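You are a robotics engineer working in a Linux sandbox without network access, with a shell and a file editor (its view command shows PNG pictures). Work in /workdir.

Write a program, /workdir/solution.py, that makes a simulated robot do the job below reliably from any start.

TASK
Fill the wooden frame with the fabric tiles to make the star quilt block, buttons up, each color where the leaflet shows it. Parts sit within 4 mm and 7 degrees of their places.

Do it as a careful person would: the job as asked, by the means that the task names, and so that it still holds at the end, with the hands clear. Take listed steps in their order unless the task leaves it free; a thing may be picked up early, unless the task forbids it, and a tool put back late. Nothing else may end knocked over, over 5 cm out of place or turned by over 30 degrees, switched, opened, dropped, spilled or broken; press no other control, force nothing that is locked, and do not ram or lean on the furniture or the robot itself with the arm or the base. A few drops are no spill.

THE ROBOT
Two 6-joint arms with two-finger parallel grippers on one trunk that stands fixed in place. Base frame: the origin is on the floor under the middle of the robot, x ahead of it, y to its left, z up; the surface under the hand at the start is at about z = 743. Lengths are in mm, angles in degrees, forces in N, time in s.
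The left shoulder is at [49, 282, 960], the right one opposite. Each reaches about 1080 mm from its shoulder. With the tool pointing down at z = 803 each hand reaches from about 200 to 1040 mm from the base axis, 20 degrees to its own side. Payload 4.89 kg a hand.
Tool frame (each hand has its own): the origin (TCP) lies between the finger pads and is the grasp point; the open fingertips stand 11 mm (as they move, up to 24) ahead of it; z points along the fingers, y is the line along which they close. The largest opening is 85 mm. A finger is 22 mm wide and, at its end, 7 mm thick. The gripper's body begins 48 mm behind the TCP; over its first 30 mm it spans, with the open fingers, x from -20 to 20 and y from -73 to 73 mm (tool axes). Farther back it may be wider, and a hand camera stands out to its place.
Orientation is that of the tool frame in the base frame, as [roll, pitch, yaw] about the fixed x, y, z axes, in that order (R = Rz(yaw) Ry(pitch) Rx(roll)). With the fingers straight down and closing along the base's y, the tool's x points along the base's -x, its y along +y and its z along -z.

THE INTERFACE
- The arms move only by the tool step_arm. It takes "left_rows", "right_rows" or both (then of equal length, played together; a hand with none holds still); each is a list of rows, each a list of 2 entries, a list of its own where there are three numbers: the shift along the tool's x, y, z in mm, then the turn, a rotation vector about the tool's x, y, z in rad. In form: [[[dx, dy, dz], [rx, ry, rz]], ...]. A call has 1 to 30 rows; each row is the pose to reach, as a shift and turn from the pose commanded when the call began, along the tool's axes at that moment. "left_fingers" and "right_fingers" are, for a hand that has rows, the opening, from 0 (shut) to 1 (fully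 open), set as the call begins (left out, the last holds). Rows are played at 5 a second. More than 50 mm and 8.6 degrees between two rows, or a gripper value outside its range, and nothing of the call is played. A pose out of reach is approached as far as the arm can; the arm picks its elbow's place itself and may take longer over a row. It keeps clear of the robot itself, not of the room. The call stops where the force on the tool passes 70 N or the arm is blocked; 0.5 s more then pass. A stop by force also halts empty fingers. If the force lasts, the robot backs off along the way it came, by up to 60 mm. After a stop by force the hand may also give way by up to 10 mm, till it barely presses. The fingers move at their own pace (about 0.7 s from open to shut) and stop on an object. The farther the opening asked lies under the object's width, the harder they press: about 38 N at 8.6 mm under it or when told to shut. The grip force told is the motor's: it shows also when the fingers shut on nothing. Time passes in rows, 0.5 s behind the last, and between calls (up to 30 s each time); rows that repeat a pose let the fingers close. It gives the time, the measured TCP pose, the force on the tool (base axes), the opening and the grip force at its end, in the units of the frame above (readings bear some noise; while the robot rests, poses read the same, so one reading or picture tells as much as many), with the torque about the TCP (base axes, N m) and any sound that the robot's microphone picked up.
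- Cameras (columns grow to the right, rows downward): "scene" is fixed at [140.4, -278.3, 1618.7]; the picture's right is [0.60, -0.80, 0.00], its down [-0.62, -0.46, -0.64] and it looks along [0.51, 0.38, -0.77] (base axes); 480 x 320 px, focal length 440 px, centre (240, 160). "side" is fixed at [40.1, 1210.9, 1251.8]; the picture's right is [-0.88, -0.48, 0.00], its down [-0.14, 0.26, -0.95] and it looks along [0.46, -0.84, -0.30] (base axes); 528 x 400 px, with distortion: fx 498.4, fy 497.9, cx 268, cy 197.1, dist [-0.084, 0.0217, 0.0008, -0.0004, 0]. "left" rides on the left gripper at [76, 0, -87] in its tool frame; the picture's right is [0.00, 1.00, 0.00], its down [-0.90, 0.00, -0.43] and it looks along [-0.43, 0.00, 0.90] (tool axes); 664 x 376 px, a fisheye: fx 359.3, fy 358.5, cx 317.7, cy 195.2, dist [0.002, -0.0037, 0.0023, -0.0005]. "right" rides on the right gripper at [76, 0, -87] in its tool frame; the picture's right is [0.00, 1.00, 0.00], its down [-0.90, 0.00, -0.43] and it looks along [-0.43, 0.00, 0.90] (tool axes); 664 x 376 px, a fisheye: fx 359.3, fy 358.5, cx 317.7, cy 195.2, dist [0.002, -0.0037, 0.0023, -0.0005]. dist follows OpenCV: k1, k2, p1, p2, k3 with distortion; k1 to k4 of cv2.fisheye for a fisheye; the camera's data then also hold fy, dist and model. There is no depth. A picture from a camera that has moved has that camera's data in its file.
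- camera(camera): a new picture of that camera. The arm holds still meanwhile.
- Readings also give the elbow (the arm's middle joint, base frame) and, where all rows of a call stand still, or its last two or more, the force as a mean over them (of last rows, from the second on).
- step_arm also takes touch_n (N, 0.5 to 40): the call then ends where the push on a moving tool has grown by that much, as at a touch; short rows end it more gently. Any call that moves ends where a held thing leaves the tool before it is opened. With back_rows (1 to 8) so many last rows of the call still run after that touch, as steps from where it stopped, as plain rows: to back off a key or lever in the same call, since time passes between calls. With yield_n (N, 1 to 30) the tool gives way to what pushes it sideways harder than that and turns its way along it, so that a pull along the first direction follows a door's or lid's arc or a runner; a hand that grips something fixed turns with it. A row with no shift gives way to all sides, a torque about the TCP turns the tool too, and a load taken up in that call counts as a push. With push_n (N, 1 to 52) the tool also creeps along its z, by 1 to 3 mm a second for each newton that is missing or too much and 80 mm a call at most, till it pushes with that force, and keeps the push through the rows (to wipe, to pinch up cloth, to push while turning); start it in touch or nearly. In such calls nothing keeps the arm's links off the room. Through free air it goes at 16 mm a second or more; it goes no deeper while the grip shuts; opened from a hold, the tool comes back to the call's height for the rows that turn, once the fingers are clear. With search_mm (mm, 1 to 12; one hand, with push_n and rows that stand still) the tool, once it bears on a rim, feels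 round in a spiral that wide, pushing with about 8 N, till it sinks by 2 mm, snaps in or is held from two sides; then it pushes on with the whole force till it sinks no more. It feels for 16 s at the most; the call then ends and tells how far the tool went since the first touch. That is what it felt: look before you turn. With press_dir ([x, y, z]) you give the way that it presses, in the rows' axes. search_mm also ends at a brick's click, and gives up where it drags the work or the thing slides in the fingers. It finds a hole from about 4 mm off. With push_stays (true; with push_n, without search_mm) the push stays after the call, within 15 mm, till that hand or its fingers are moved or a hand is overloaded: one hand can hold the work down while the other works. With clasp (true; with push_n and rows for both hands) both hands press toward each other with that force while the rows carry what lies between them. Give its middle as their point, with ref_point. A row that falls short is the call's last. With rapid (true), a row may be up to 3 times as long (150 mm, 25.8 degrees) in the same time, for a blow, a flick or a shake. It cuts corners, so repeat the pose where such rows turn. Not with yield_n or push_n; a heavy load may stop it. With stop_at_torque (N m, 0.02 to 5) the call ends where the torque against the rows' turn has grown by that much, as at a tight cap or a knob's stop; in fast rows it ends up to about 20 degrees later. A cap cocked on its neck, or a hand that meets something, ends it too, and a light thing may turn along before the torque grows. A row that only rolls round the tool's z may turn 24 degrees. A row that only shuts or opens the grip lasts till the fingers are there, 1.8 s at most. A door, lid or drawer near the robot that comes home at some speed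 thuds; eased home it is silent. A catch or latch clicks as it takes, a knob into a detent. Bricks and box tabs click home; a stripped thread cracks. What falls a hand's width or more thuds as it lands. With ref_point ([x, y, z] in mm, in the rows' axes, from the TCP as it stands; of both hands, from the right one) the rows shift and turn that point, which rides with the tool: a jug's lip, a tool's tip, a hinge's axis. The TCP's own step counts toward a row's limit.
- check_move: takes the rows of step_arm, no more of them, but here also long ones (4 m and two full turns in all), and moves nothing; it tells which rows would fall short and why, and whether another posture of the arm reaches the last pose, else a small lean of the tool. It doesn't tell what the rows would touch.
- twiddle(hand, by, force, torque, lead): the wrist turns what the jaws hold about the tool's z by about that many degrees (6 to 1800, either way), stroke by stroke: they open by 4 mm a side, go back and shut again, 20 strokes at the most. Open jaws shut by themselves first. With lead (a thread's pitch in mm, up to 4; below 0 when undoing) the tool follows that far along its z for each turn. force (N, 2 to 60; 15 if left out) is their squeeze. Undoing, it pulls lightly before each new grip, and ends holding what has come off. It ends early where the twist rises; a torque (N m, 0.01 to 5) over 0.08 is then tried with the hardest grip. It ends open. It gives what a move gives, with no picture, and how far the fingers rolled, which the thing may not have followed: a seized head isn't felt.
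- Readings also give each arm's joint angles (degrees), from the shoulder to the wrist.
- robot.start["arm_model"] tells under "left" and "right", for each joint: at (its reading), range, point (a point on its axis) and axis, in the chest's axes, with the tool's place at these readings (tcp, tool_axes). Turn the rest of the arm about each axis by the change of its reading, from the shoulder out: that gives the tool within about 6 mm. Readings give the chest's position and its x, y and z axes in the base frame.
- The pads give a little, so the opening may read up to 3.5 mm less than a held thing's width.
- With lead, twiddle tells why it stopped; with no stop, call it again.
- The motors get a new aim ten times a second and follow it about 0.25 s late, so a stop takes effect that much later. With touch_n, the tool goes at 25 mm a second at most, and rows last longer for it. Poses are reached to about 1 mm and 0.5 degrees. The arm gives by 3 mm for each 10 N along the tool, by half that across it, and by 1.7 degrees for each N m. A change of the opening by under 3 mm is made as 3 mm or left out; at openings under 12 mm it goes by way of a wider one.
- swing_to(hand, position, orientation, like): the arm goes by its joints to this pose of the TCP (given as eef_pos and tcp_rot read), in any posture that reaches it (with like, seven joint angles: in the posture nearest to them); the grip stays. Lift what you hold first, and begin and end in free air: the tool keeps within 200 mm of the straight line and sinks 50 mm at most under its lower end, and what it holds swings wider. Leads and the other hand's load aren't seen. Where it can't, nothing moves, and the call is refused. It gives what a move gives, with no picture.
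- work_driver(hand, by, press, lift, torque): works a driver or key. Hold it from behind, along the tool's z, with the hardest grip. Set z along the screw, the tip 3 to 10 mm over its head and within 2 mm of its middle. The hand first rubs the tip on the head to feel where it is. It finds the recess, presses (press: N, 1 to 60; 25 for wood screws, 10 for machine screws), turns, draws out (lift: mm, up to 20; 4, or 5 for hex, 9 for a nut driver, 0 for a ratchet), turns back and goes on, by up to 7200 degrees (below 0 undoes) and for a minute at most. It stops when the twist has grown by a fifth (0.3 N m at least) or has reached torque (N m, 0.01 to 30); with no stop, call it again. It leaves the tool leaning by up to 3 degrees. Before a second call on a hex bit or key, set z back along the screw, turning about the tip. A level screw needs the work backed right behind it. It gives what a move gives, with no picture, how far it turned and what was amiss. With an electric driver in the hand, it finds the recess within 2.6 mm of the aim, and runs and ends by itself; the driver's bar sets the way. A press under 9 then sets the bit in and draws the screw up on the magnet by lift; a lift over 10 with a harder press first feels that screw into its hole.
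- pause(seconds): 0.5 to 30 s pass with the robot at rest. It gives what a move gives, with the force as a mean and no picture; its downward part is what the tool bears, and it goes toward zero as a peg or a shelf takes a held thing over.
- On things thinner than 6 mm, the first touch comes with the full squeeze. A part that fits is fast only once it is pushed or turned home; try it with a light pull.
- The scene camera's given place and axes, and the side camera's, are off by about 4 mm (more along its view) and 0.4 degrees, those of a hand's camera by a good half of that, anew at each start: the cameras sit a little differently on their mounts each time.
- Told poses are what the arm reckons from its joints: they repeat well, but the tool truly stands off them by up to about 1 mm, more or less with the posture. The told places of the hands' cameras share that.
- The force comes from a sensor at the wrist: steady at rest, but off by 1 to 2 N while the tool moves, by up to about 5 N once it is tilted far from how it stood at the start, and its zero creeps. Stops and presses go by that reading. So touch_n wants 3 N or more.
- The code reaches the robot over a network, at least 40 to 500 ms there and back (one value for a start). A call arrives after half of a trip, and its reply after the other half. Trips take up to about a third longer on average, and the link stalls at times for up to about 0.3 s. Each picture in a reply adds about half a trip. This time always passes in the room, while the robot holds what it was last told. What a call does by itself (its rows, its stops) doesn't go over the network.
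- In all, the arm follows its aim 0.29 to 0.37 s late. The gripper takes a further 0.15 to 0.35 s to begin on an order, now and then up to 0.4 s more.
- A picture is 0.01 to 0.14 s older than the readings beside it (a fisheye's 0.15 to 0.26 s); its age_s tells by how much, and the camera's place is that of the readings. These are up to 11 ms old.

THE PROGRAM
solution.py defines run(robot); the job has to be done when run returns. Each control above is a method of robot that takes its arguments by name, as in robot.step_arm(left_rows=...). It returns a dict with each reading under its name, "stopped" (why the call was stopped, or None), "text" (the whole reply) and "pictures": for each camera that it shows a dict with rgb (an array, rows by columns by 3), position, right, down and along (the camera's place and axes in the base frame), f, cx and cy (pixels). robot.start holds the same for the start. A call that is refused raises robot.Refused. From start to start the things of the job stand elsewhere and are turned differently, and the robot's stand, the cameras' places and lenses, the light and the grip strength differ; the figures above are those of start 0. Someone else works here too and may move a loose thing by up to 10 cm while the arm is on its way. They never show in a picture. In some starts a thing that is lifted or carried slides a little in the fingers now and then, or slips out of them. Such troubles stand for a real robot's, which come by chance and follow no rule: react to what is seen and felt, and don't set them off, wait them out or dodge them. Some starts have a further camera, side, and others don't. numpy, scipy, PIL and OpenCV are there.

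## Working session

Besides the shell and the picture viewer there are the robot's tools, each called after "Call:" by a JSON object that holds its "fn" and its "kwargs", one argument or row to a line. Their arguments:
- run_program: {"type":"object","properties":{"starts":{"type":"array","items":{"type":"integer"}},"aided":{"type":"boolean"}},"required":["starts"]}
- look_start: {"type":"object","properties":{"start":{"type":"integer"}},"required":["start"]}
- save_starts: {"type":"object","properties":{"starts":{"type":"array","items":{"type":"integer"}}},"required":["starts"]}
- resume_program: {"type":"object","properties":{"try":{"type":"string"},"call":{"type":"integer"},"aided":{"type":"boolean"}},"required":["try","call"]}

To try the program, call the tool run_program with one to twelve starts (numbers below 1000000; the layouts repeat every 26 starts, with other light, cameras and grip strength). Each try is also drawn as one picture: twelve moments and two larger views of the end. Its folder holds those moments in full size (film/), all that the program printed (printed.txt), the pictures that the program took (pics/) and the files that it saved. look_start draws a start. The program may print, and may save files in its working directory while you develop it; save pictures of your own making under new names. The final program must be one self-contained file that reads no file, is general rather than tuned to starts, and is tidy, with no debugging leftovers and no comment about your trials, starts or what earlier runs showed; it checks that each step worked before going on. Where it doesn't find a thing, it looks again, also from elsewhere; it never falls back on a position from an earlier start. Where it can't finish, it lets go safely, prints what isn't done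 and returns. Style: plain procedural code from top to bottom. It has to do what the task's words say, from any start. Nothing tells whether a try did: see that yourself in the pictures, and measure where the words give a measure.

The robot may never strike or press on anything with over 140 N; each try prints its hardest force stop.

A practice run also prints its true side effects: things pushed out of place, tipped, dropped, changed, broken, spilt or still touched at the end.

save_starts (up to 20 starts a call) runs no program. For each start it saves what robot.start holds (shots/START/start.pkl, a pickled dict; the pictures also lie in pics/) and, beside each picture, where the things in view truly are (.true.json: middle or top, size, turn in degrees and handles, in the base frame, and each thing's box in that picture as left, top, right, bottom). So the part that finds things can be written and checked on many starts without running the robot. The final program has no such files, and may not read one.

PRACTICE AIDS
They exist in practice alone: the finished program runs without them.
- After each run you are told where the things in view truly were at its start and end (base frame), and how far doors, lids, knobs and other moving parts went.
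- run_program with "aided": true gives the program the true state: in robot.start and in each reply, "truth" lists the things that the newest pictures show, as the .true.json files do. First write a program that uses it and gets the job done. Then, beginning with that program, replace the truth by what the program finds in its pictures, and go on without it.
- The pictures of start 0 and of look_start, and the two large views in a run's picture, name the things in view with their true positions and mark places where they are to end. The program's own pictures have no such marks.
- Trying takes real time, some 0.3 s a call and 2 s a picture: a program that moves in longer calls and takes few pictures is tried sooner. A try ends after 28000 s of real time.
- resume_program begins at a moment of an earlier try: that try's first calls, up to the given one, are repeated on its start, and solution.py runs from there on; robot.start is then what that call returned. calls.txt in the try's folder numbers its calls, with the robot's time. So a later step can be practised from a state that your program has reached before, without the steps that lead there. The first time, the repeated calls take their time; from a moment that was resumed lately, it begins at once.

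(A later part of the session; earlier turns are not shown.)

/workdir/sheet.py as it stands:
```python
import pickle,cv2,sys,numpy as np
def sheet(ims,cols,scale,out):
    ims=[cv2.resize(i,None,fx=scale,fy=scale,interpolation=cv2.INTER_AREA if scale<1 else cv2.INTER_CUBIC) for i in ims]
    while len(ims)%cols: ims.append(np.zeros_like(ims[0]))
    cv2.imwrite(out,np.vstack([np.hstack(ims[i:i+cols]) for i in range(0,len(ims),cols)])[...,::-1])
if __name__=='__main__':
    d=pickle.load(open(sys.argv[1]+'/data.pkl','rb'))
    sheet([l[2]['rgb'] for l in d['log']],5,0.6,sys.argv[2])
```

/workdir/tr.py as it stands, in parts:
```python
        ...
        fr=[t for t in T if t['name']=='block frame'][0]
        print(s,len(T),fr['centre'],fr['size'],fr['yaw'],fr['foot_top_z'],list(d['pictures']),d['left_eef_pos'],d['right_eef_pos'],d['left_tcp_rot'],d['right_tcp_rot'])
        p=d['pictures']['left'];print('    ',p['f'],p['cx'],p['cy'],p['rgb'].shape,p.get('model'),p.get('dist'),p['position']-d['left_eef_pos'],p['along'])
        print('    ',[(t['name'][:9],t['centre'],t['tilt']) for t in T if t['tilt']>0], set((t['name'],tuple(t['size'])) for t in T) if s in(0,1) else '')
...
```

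View /workdir/v/a.png

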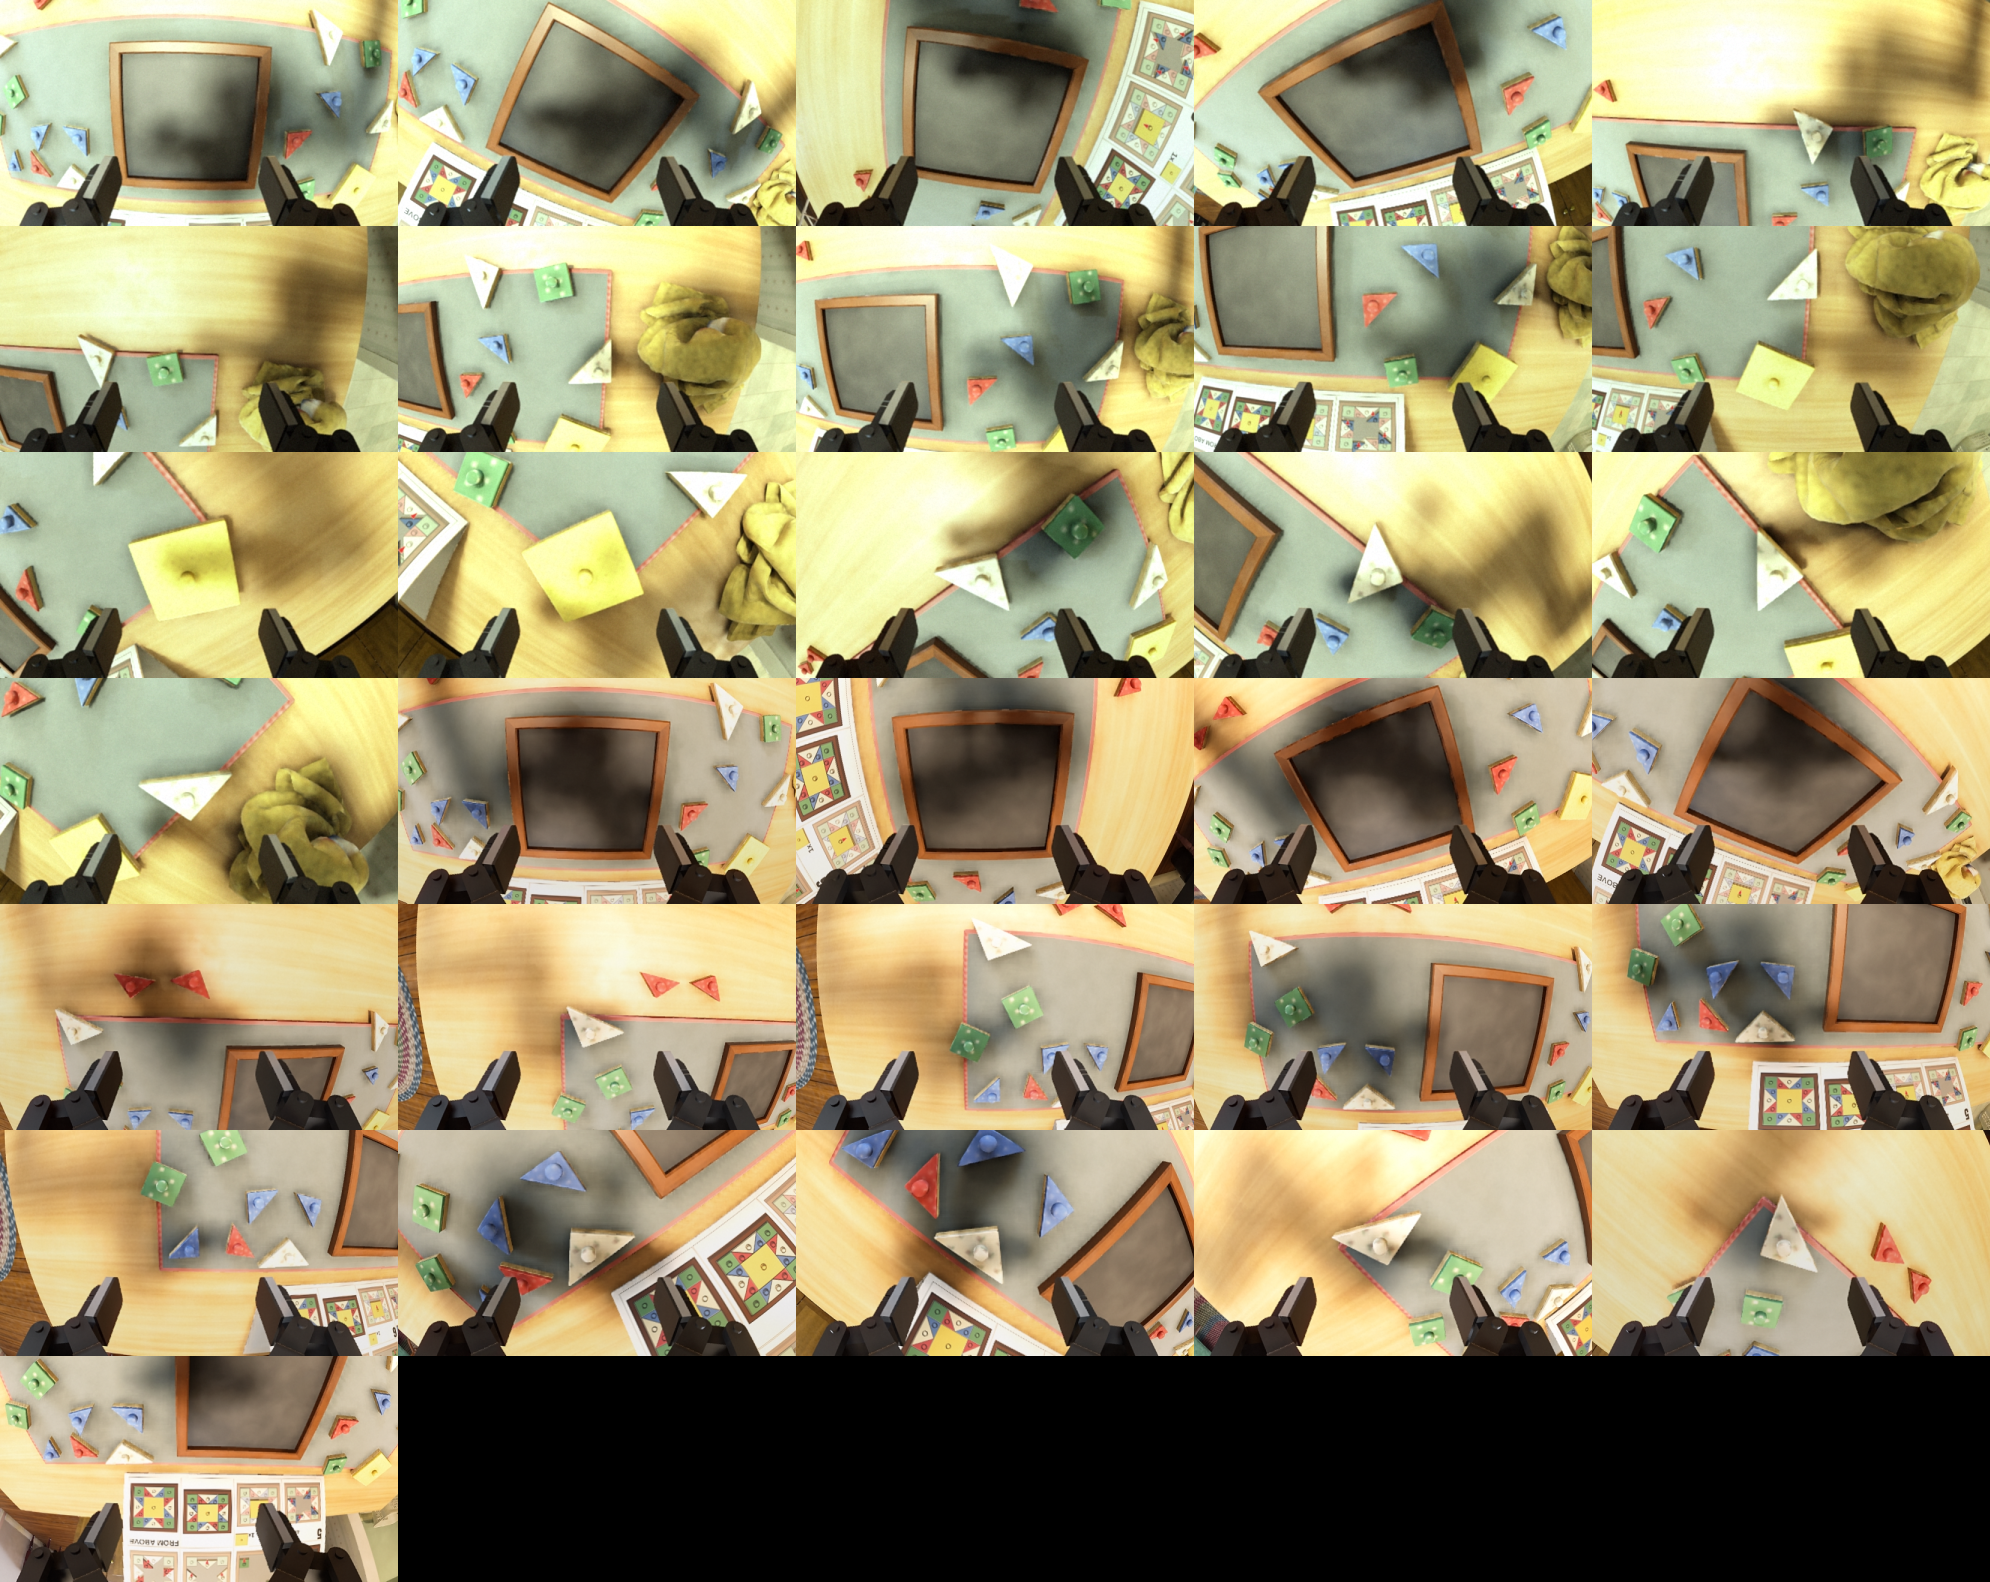

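View /workdir/v/b.png

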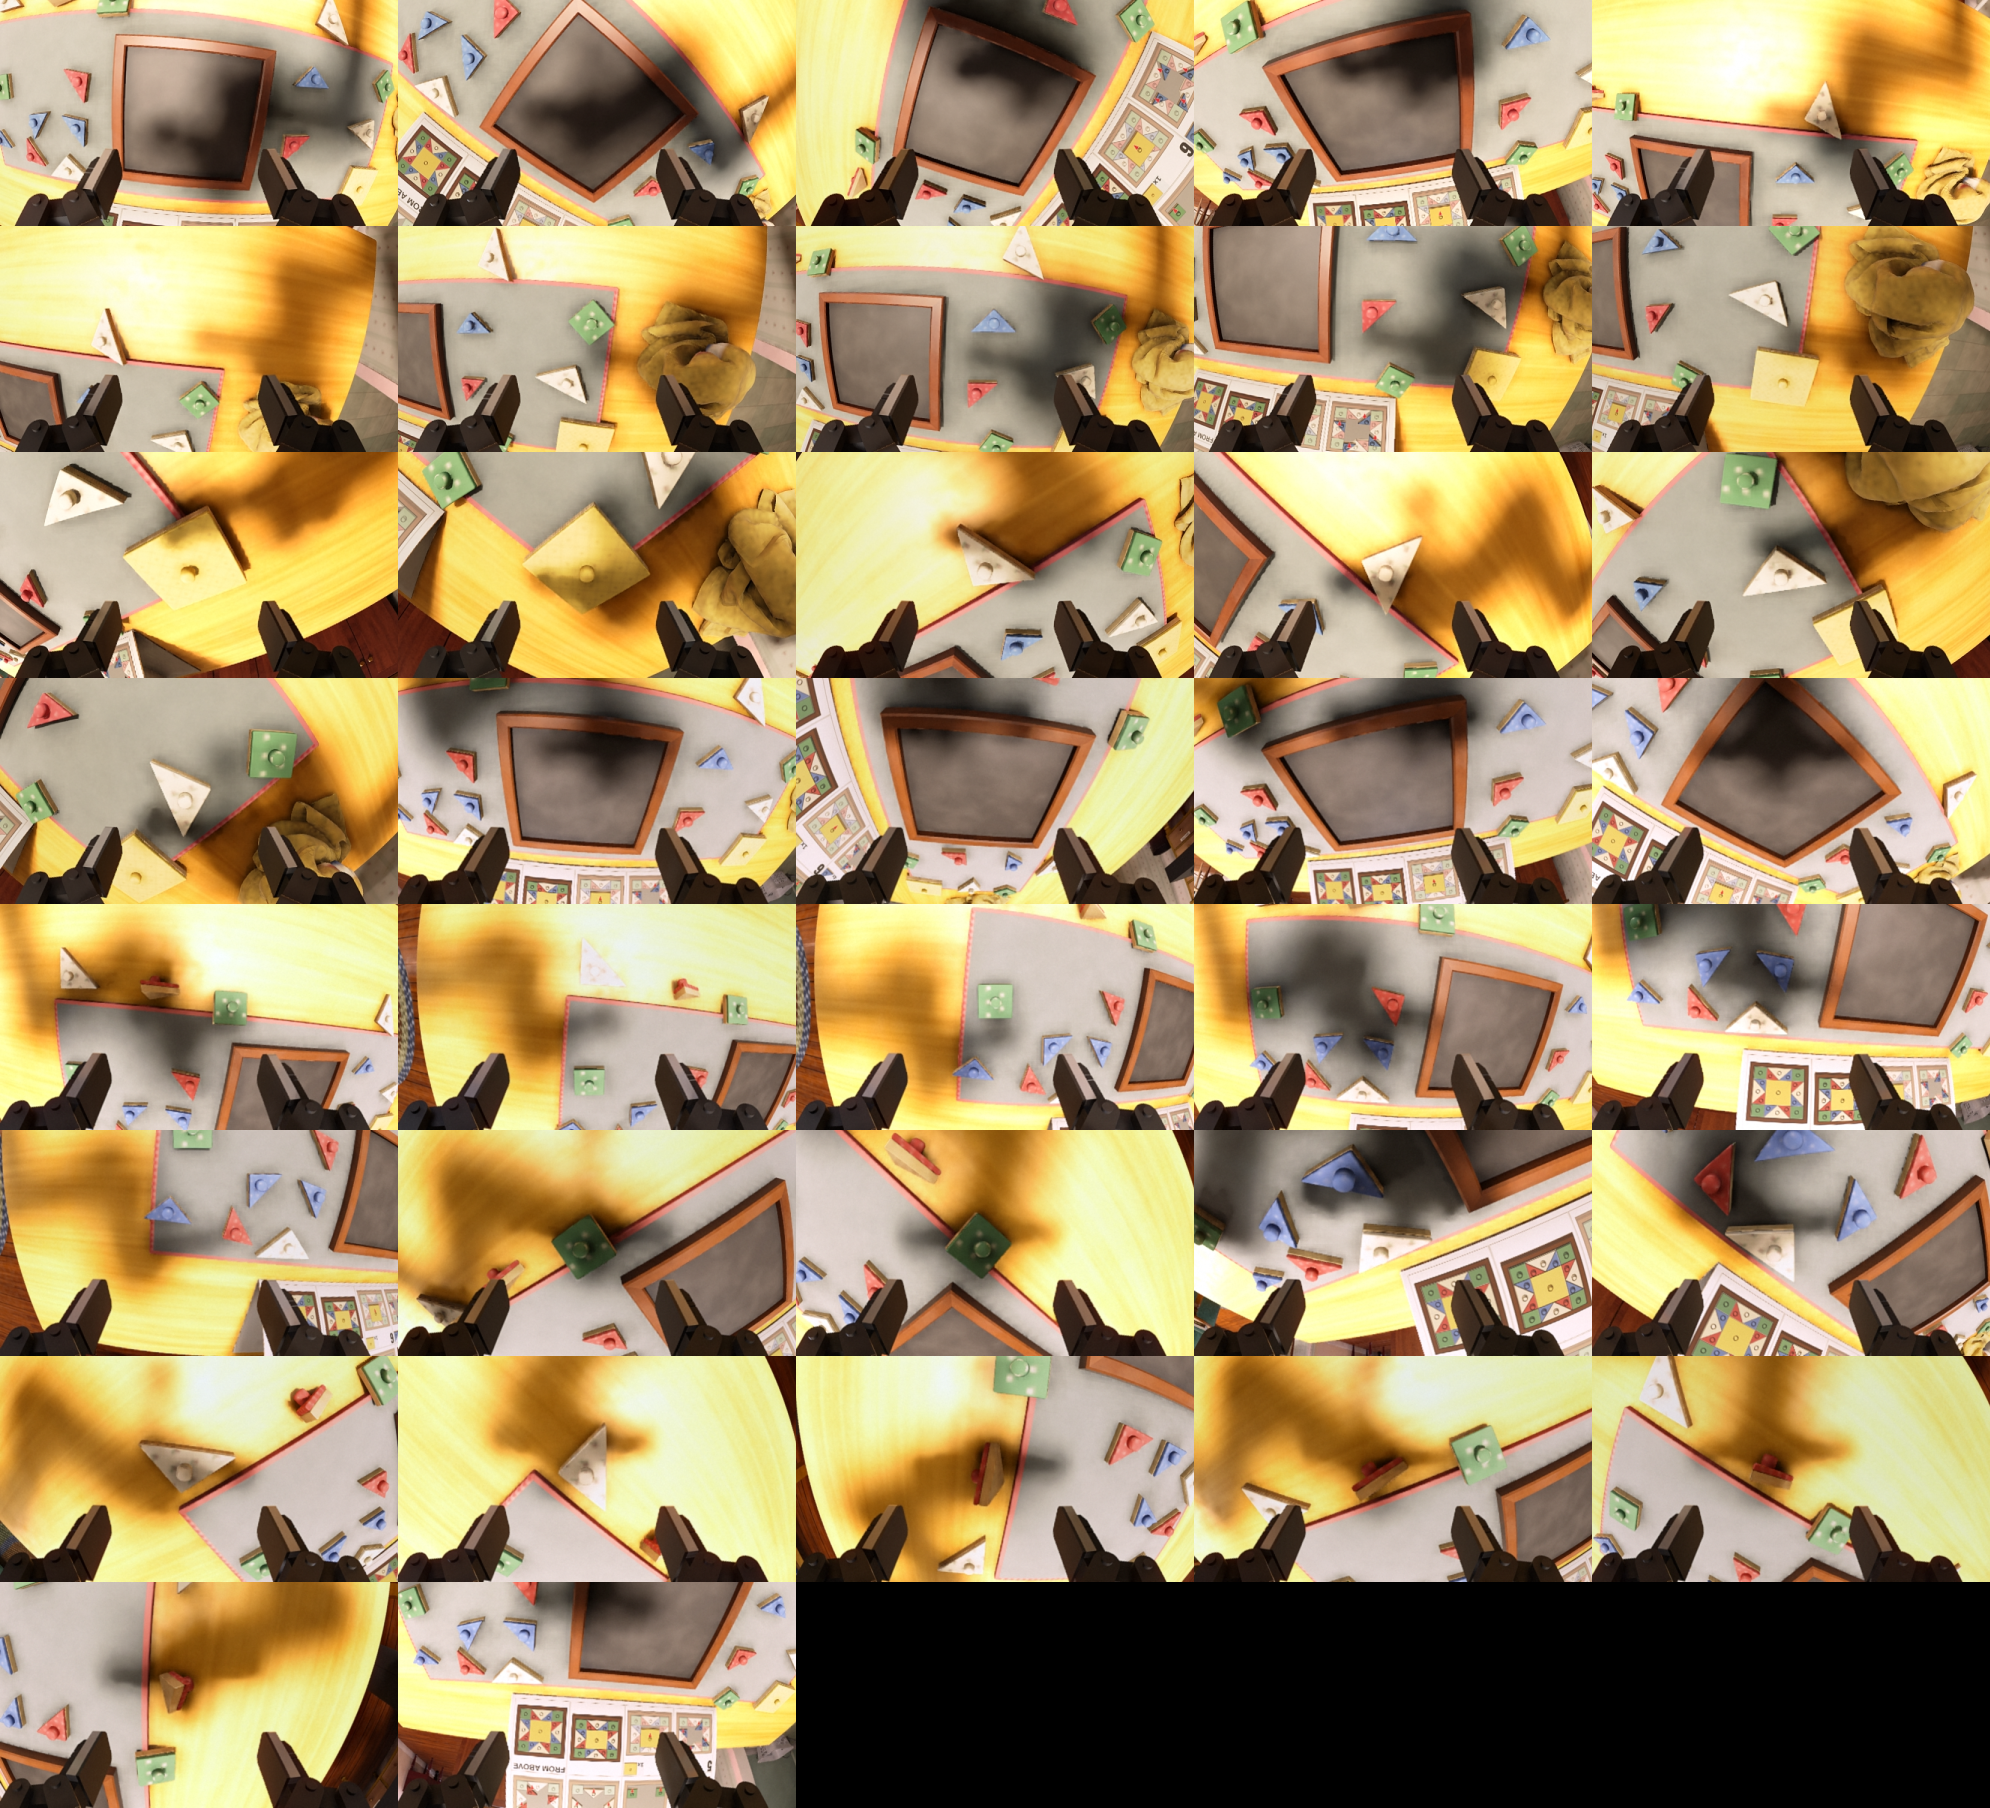

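```bash
cd /workdir; mkdir -p parts; cat > parts/p1_geom.py <<'E'
"""Lay the star quilt block: find the frame and the tiles, and set each tile in by its button.

A pose is a 4 x 4 matrix in mm. A tile's origin lies in its bottom face, under the button;
the frame's origin lies in the middle of its bottom face, that is on the mat.
"""
import cv2
import numpy as np
from scipy.spatial.transform import Rotation

# ---------------------------------------------------------------- the parts and the gripper

OUTLINE = {
    "green": np.array([[-22, -22], [22, -22], [22, 22], [-22, 22]], float),
    "cream": np.array([[-44, -14.7], [44, -14.7], [0, 29.3]]),
    "red": np.array([[-14.5, -14.5], [29, -14.5], [-14.5, 29]]),
    "blue": np.array([[-14.5, -14.5], [29, -14.5], [-14.5, 29]]),
    "yellow": np.array([[-44.5, -44.5], [44.5, -44.5], [44.5, 44.5], [-44.5, 44.5]]),
}
SEAM_Z, FABRIC_Z, BUTTON_Z, BUTTON_RADIUS = 9.5, 14.3, 26.0, 7.0
FRAME_OUTER, FRAME_INNER, FRAME_TOP, FRAME_FLOOR = 106.5, 90.5, 19.0, 8.0
MAT_THICKNESS = 10.0
FINGERTIP, FINGER_HALF_WIDTH, FULL_OPENING = 23.5, 11.0, 85.0
HANDS = ("left", "right")
UP = np.array([0.0, 0.0, 1.0])


# ---------------------------------------------------------------- poses

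def pose_of(rotation, position):
    pose = np.eye(4)
    pose[:3, :3], pose[:3, 3] = rotation, position
    return pose


def shift(x, y, z):
    return pose_of(np.eye(3), (x, y, z))


def turn(axis, degrees):
    return pose_of(Rotation.from_euler(axis, degrees, degrees=True).as_matrix(), 0)


def inverse(pose):
    return pose_of(pose[:3, :3].T, -pose[:3, :3].T @ pose[:3, 3])


def apply(pose, points):
    return np.asarray(points, float) @ pose[:3, :3].T + pose[:3, 3]


def nudged(pose, step):
    """The pose shifted by step[:3] and turned by step[3:] (rad), in its own axes."""
    return pose @ pose_of(Rotation.from_rotvec(step[3:]).as_matrix(), step[:3])


def step_between(start, end):
    relative = inverse(start) @ end
    return np.r_[relative[:3, 3], Rotation.from_matrix(relative[:3, :3]).as_rotvec()]


def yaw_of(pose):
    return np.degrees(np.arctan2(pose[1, 0] - pose[0, 1], pose[0, 0] + pose[1, 1]))


def tilt_of(pose):
    return np.degrees(np.arccos(np.clip(pose[2, 2], -1, 1)))


def wrapped(degrees, period=360):
    return (degrees + period / 2) % period - period / 2


def unit(vectors):
    return vectors / np.maximum(np.linalg.norm(vectors, axis=-1, keepdims=True), 1e-9)


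def freedom(x, y, z, roll, pitch, yaw):
    """How far a pose may be off along and about its own axes (mm, degrees)."""
    return np.maximum(np.r_[x, y, z, np.radians([roll, pitch, yaw])], 1e-5)


def box(xs, ys, zs):
    return np.array([(x, y, z) for x in xs for y in ys for z in zs], float)


E
cat > parts/p2_view.py <<'E'
# ---------------------------------------------------------------- pictures

def camera_pose(picture):
    axes = np.c_[picture["right"], picture["down"], picture["along"]]
    return pose_of(Rotation.from_matrix(axes).as_matrix(), picture["position"])


def make_view(picture):
    """A picture with its camera, its brightness and two hues in log units, and its edges."""
    logs = np.log(cv2.GaussianBlur(picture["rgb"].astype(np.float32), (0, 0), 0.7) + 20)
    tone = logs @ np.array([[0.3, 1, 0.5], [0.4, -1, 0.5], [0.3, 0, -1]], np.float32)
    sharp = tone - cv2.GaussianBlur(tone, (0, 0), 5)
    dx, dy = cv2.Sobel(sharp, -1, 1, 0, scale=1 / 8), cv2.Sobel(sharp, -1, 0, 1, scale=1 / 8)
    xx, yy, xy = (dx * dx).sum(2), (dy * dy).sum(2), (dx * dy).sum(2)
    grain = float(np.sqrt(np.median(xx + yy)))
    level = 0.5 * (xx + yy) + cv2.GaussianBlur(xx + yy, (0, 0), 3) + (0.012 + 1.5 * grain) ** 2
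    edges = np.dstack([(xx - yy) / level, 2 * xy / level])
    return {"picture": picture, "pose": camera_pose(picture), "tone": tone, "grain": grain,
            "edges": edges, "wide edges": 1.6 * cv2.GaussianBlur(edges, (0, 0), 2.2),
            "clear": np.pad(np.ones(np.subtract(xx.shape, 6), np.uint8), 3)}


def project(view, points):
    """The pixels at which points of the base frame are seen."""
    lens = view["picture"]
    local = (points - view["pose"][:3, 3]) @ view["pose"][:3, :3]
    radius = np.maximum(np.hypot(local[..., 0], local[..., 1]), 1e-9)
    if lens.get("model") == "fisheye":
        off_axis, terms = np.minimum(np.arctan2(radius, local[..., 2]), 1.6), lens["dist"]
    else:
        off_axis, terms = np.minimum(radius / np.maximum(local[..., 2], 1), 2), lens.get("dist", [0, 0])[:2]
    scale = off_axis * np.polyval(np.r_[terms[::-1], 1], off_axis ** 2) / radius
    return np.stack([lens["cx"] + lens["f"] * scale * local[..., 0],
                     lens["cy"] + lens.get("fy", lens["f"]) * scale * local[..., 1]], -1)


def sample(image, pixels, method=cv2.INTER_LINEAR):
    """The image's values at an array of pixels; zero outside it."""
    flat = pixels.reshape(-1, 2).astype(np.float32)
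    grid = np.pad(flat, ((0, 1024 - len(flat) % 1024), (0, 0))).reshape(-1, 1024, 2)
    values = cv2.remap(image, grid, None, method).reshape((-1,) + image.shape[2:])
    return values[:len(flat)].reshape(pixels.shape[:-1] + image.shape[2:])


def is_clear(view, pixels):
    return sample(view["clear"], pixels, cv2.INTER_NEAREST) > 0


def without(view, *bodies):
    """The view with the convex bodies, each given by points of the base frame, blanked out."""
    clear = view["clear"].copy()
    for points in bodies:
        hull = cv2.convexHull(np.round(project(view, points)).astype(np.int32))
        cv2.fillConvexPoly(clear, hull, 0)
        cv2.polylines(clear, [hull], True, 0, 7)
    return dict(view, clear=clear)


def finger_bodies(tool, opening):
    """The pads, fingers and links of a gripper as convex bodies."""
    half, tip = opening / 2, np.interp(opening, (0, 30, 55, 85), (FINGERTIP + 0.5, FINGERTIP, 20.5, 11))
    parts = (box((-11, 11), (half, half + 7.5), (tip - 38, tip)),
             box((-8, 8), (half + 7, half + 14), (tip - 38, tip - 14)),
             box((-14, 14), (half, half + 24), (tip - 70, tip - 37)),
             np.r_[box((-14, 14), (half + 18, half + 34), (tip - 52, tip - 36)), box((-20, 20), (40, 75), (-75,))])
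    return [apply(tool, part * (1, side, 1)) for part in parts for side in (1, -1)]


def ground_grid(centre, half_x, half_y, spacing):
    """Points of a level plane round the centre; rows run along x, columns along y."""
    x, y = np.meshgrid(np.arange(-half_x, half_x, spacing), np.arange(-half_y, half_y, spacing), indexing="ij")
    return np.dstack([x, y, np.zeros_like(x)]) + centre


# ---------------------------------------------------------------- edge models

def edge_points(start, end, face, other_face, rounding, spacing):
    """Rows of point, direction, two face normals and edge radius. The edge shows where just one face does."""
    count = max(2, round(np.linalg.norm(end - start) / spacing))
    shares = (np.arange(count) + 1) / (count + 1)
    return [np.r_[start + share * (end - start), unit(end - start), face, other_face, rounding] for share in shares]


def sides_of(outline):
    """Start, end and outward normal of each side of an anticlockwise outline."""
    corners = np.c_[outline, np.zeros(len(outline))]
    return [(a, b, np.cross(unit(b - a), UP)) for a, b in zip(corners, np.roll(corners, -1, 0))]


def tile_edges(colour, spacing, rounding=1.2):
    rows, sides = [], sides_of(OUTLINE[colour])
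    spacing *= 2 if colour == "yellow" else 1
    for index, (a, b, out) in enumerate(sides):
        rim = (FABRIC_Z - rounding) * UP - rounding * out
        rows += edge_points(a + rim, b + rim, out, UP, rounding, spacing)
        rows += edge_points(a + SEAM_Z * UP, b + SEAM_Z * UP, out, 0 * UP, 0, spacing)
        rows += edge_points(a, b, out, -UP, 0, 2 * spacing)
    return np.array(rows)


def frame_edges(spacing, rounding=1.5):
    rows = []
    for half, facing, foot in ((FRAME_OUTER, 1, 0), (FRAME_INNER, -1, FRAME_FLOOR)):
        for a, b, out in sides_of(half * np.sign(OUTLINE["green"])):
            rim = (FRAME_TOP - rounding) * UP - rounding * facing * out
            rows += edge_points(a + rim, b + rim, facing * out, UP, rounding, spacing)
            rows += edge_points(a + foot * UP, b + foot * UP, facing * out, 0 * UP, 0, spacing)
    return np.array(rows)


def edges_in_view(view, model, poses):
    """For poses (N, 4, 4) of an edge model: its points, their pixels, normals there, and which of them show."""
    rotations = np.swapaxes(poses[:, :3, :3], 1, 2)
    eye = np.einsum("nij,nj->ni", rotations, view["pose"][:3, 3] - poses[:, :3, 3])
    sight = unit(eye[:, None] - model[:, :3])
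    facing = (sight * model[:, 6:9]).sum(2)
    shows = (facing > 0) != ((sight * model[:, 9:12]).sum(2) > 0)
    bulge = unit(np.cross(sight, model[:, 3:6]))
    bulge *= np.sign((bulge * (model[:, 6:9] + model[:, 9:12])).sum(2, keepdims=True)) * model[:, 12:]
    points = (model[:, :3] + bulge) @ rotations + poses[:, None, :3, 3]
    pixels = project(view, points)
    along = unit(project(view, points + model[:, 3:6] @ rotations) - pixels)
    return points, pixels, along[..., ::-1] * (1, -1), shows & is_clear(view, pixels)


def edge_support(views, model, poses, layer="edges"):
    """How well the views' edges bear out each pose: about 0 for none, about 1 for all."""
    total, count = np.zeros(len(poses)), np.zeros(len(poses))
    for view in views:
        _, pixels, normals, shows = edges_in_view(view, model, poses)
        seen = sample(view[layer], pixels)
        nx, ny = normals[..., 0], normals[..., 1]
        total += ((seen[..., 0] * (nx * nx - ny * ny) + seen[..., 1] * 2 * nx * ny) * shows).sum(1)
        count += shows.sum(1)
    return total / np.maximum(count, 0.12 * len(model) * len(views))


def edge_matches(view, model, pose, reach):
    """For the model's edge points: place, pixel gradient, distance to the edge seen, and weight."""
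    points, pixels, normals, shows = (part[0] for part in edges_in_view(view, model, pose[None]))
    points, pixels, normals = points[shows], pixels[shows], normals[shows]
    offsets = np.arange(-2 * reach - 1.5, 2 * reach + 1.6, 0.5)
    line = pixels[:, None] + offsets[:, None] * normals[:, None]
    sideways = (normals[:, ::-1] * (1, -1))[:, None]
    profile = sum(sample(view["tone"], line + step * sideways) for step in (-1.5, 0, 1.5)) / 3
    slope = np.linalg.norm(profile[:, 2:] - profile[:, :-2], axis=2)
    before, middle, after, offsets = slope[:, :-2], slope[:, 1:-1], slope[:, 2:], offsets[2:-2]
    strength = middle ** 2 / (middle ** 2 + (0.03 + 2 * view["grain"]) ** 2)
    strength *= (middle > before) & (middle >= after) & is_clear(view, line[:, 2:-2])
    best = np.arange(len(points)), np.argmax(strength * middle ** 0.3 * np.exp(-0.5 * (offsets / reach) ** 2), 1)
    curve = np.minimum(before[best] + after[best] - 2 * middle[best], -1e-9)
    miss = offsets[best[1]] + 0.25 * (before[best] - after[best]) / curve
    gradient = np.stack([((project(view, points + 0.1 * axis) - pixels) * normals).sum(1) / 0.1
                         for axis in np.eye(3)], 1)
    return points, gradient, miss, strength[best] / (1 + (miss / (0.5 * reach)) ** 2) ** 2


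def pose_jacobian(pose, points, gradient):
    return np.c_[gradient @ pose[:3, :3], np.cross(points - pose[:3, 3], gradient) @ pose[:3, :3]]


def fit_pose(views, model, pose, free, reaches=(4, 3, 2, 2, 1.5, 1.5), expected=None):
    """Draw the model onto the edges in the views, moving it from the expected pose by about its freedom."""
    expected = pose if expected is None else expected
    for reach in reaches:
        matrix, vector = np.diag(free ** -2), step_between(pose, expected) * free ** -2
        for view in views:
            points, gradient, miss, weight = edge_matches(view, model, pose, reach)
            jacobian = pose_jacobian(pose, points, gradient)
            matrix += jacobian.T @ (jacobian * weight[:, None])
            vector += jacobian.T @ (weight * miss)
        pose = nudged(pose, np.linalg.solve(matrix, vector))
    return pose


def fit_mount(views, frame):
    """From several views of the frame: the camera's error on its mount, and the frame's pose."""
    model, first, error = frame_edges(6), frame, np.eye(4)
    free = np.r_[freedom(30, 30, 30, 0, 0, 10), freedom(3, 3, 3, 0.4, 0.4, 0.4)]
    for reach in (6, 5, 4, 3, 3, 2, 2, 1.5, 1.5, 1.5):
        matrix = np.diag(free ** -2)
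        vector = np.r_[step_between(frame, first), step_between(error, np.eye(4))] * free ** -2
        for view in views:
            camera = camera_pose(view["picture"]) @ error
            points, gradient, miss, weight = edge_matches(dict(view, pose=camera), model, frame, reach)
            jacobian = np.c_[pose_jacobian(frame, points, gradient), -pose_jacobian(camera, points, gradient)]
            matrix += jacobian.T @ (jacobian * weight[:, None])
            vector += jacobian.T @ (weight * miss)
        step = np.linalg.solve(matrix, vector)
        frame, error = nudged(frame, step[:6]), nudged(error, step[6:])
    return error, frame


E
cat > dev.py <<'E'
import glob,pickle,sys,time
src=''.join(open(f).read() for f in sorted(glob.glob('/workdir/parts/p*.py')))
open('/workdir/built.py','w').write(src)
from built import *
import built
from sheet import sheet
np.set_printoptions(precision=2,suppress=True,linewidth=170)
MOUNT=pose_of(Rotation.from_euler('xyz',[-25.46,0.04,90],degrees=True).as_matrix(),[75.35,-1.5,-87.35])
def load(run):
    d=pickle.load(open(run+'/data.pkl','rb')); V=[]
    for tag,h,c,_ in d['log']:
        v=make_view(c); v=without(v,*finger_bodies(v['pose']@inverse(MOUNT),85)); v['tag']=tag; v['hand']=h; V.append(v)
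    return d,V
def true_frame(t):
    z=np.mean([t['centre'][2]-9.5,t['foot_top_z'][0],t['foot_top_z'][0]])
    return shift(*t['centre'][:2],z)@turn('z',wrapped(t['yaw'],90))
def draw(v,items,scale=1,mask=True):
    im=v['picture']['rgb'].copy()
    if mask: im[cv2.morphologyEx(v['clear'],cv2.MORPH_GRADIENT,np.ones((2,2)))>0]=(255,0,255)
    im=cv2.resize(im,None,fx=scale,fy=scale,interpolation=cv2.INTER_CUBIC)
    for m,p in items:
        _,px,n,s=edges_in_view(v,m,p[None])
        for q in px[s]: cv2.circle(im,tuple(np.round(((q+.5)*scale-.5)*16).astype(int)),12,(0,255,255),-1,cv2.LINE_AA,4)
    return im
def crop(v,items,centre,half=70,scale=2):
    im=draw(v,items,scale); c=np.round(project(v,np.array(centre))*scale).astype(int); h=half*scale
    return cv2.warpAffine(im,np.float32([[1,0,h-c[0]],[0,1,h-c[1]]]),(2*h,2*h))
E
cat > t1.py <<'E'
from dev import *
for run in sorted(glob.glob('runs/005_*')):
    d,V=load(run); F=true_frame(d['truth'][0])
    for h in HANDS:
        vs=[v for v in V if v['hand']==h and v['tag']=='frame']
        t=time.time();e,f=fit_mount(vs,F);t=time.time()-t
        for v in vs: v['pose']=camera_pose(v['picture'])@e
        m=[edge_matches(v,frame_edges(6),f,2) for v in vs]
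        s=step_between(np.eye(4),e);s[3:]*=57.3;q=step_between(F,f);q[3:]*=57.3
        print(run[-7:],h,s,q[[0,1,2,5]],'med',np.array([np.median(abs(x[2])) for x in m]),edge_support(vs,frame_edges(6),f[None]),round(t,2))
sheet([draw(v,[(frame_edges(6),f)],2) for v in vs[1:3]],1,1,'v/a.png')
E
python3 t1.py
```

```text
_start1 left [ 1.2  -3.8   2.64 -0.71  0.31 -0.39] [ 0.74 -0.91 -0.27 -0.15] med [0.33 0.59 0.41 1.02] [0.85] 0.07
_start1 right [ -2.87   7.42 -10.43   0.13   0.1    0.14] [ 2.33 -0.06  6.46 -0.2 ] med [0.75 1.19 0.42 0.79] [0.78] 0.07
start15 left [ 1.67  1.21 -1.53  0.04  0.36  0.07] [-0.59 -0.15  2.07  0.25] med [0.39 0.32 0.53 0.5 ] [0.82] 0.08
start15 right [-2.46  2.15 -0.22  0.46  0.51  0.32] [-0.39 -0.02  0.35 -0.27] med [0.62 0.49 0.3  0.54] [0.78] 0.07
start22 left [-0.65 -0.36 -1.43  0.04  0.59 -0.28] [-0.22  0.3  -0.2   0.43] med [0.3  0.42 0.34 0.56] [0.88] 0.07
start22 right [-2.55  3.31 -6.93  0.07  0.09  0.3 ] [ 1.78 -1.79  5.92 -0.51] med [0.56 0.91 0.46] [0.72] 0.06
_start3 left [ 1.91  1.85 -1.49 -0.11  0.06  0.11] [-0.28 -0.74  1.2   0.18] med [0.39 0.32 0.52 0.38] [0.82] 0.07
_start3 right [-2.57  3.2   0.32  0.09  0.06  0.14] [ 0.19 -0.88  1.19  0.24] med [0.35 0.56 0.5  0.64] [0.85] 0.07
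_start6 left [ 0.73 -1.77 -5.69 -0.31  0.39  0.19] [ 0.29 -0.07  0.51  0.21] med [0.32 0.42 0.38 0.66] [0.93] 0.07
_start6 right [ 1.9   2.41  2.51  0.17  0.32 -0.22] [ 0.63 -0.97  0.9   0.27] med [0.72 1.07 0.78 0.9 ] [0.82] 0.07
_start7 left [ 0.69 -6.54 -4.16 -0.33  0.24 -0.27] [-0.66 -1.33  0.31  0.57] med [0.36 0.41 0.44 0.55] [0.83] 0.07
_start7 right [-0.39  0.49 -7.81 -0.11  0.19  0.01] [-0.16 -0.16  0.48  0.57] med [0.39 0.55 0.44 0.31] [0.86] 0.07
```

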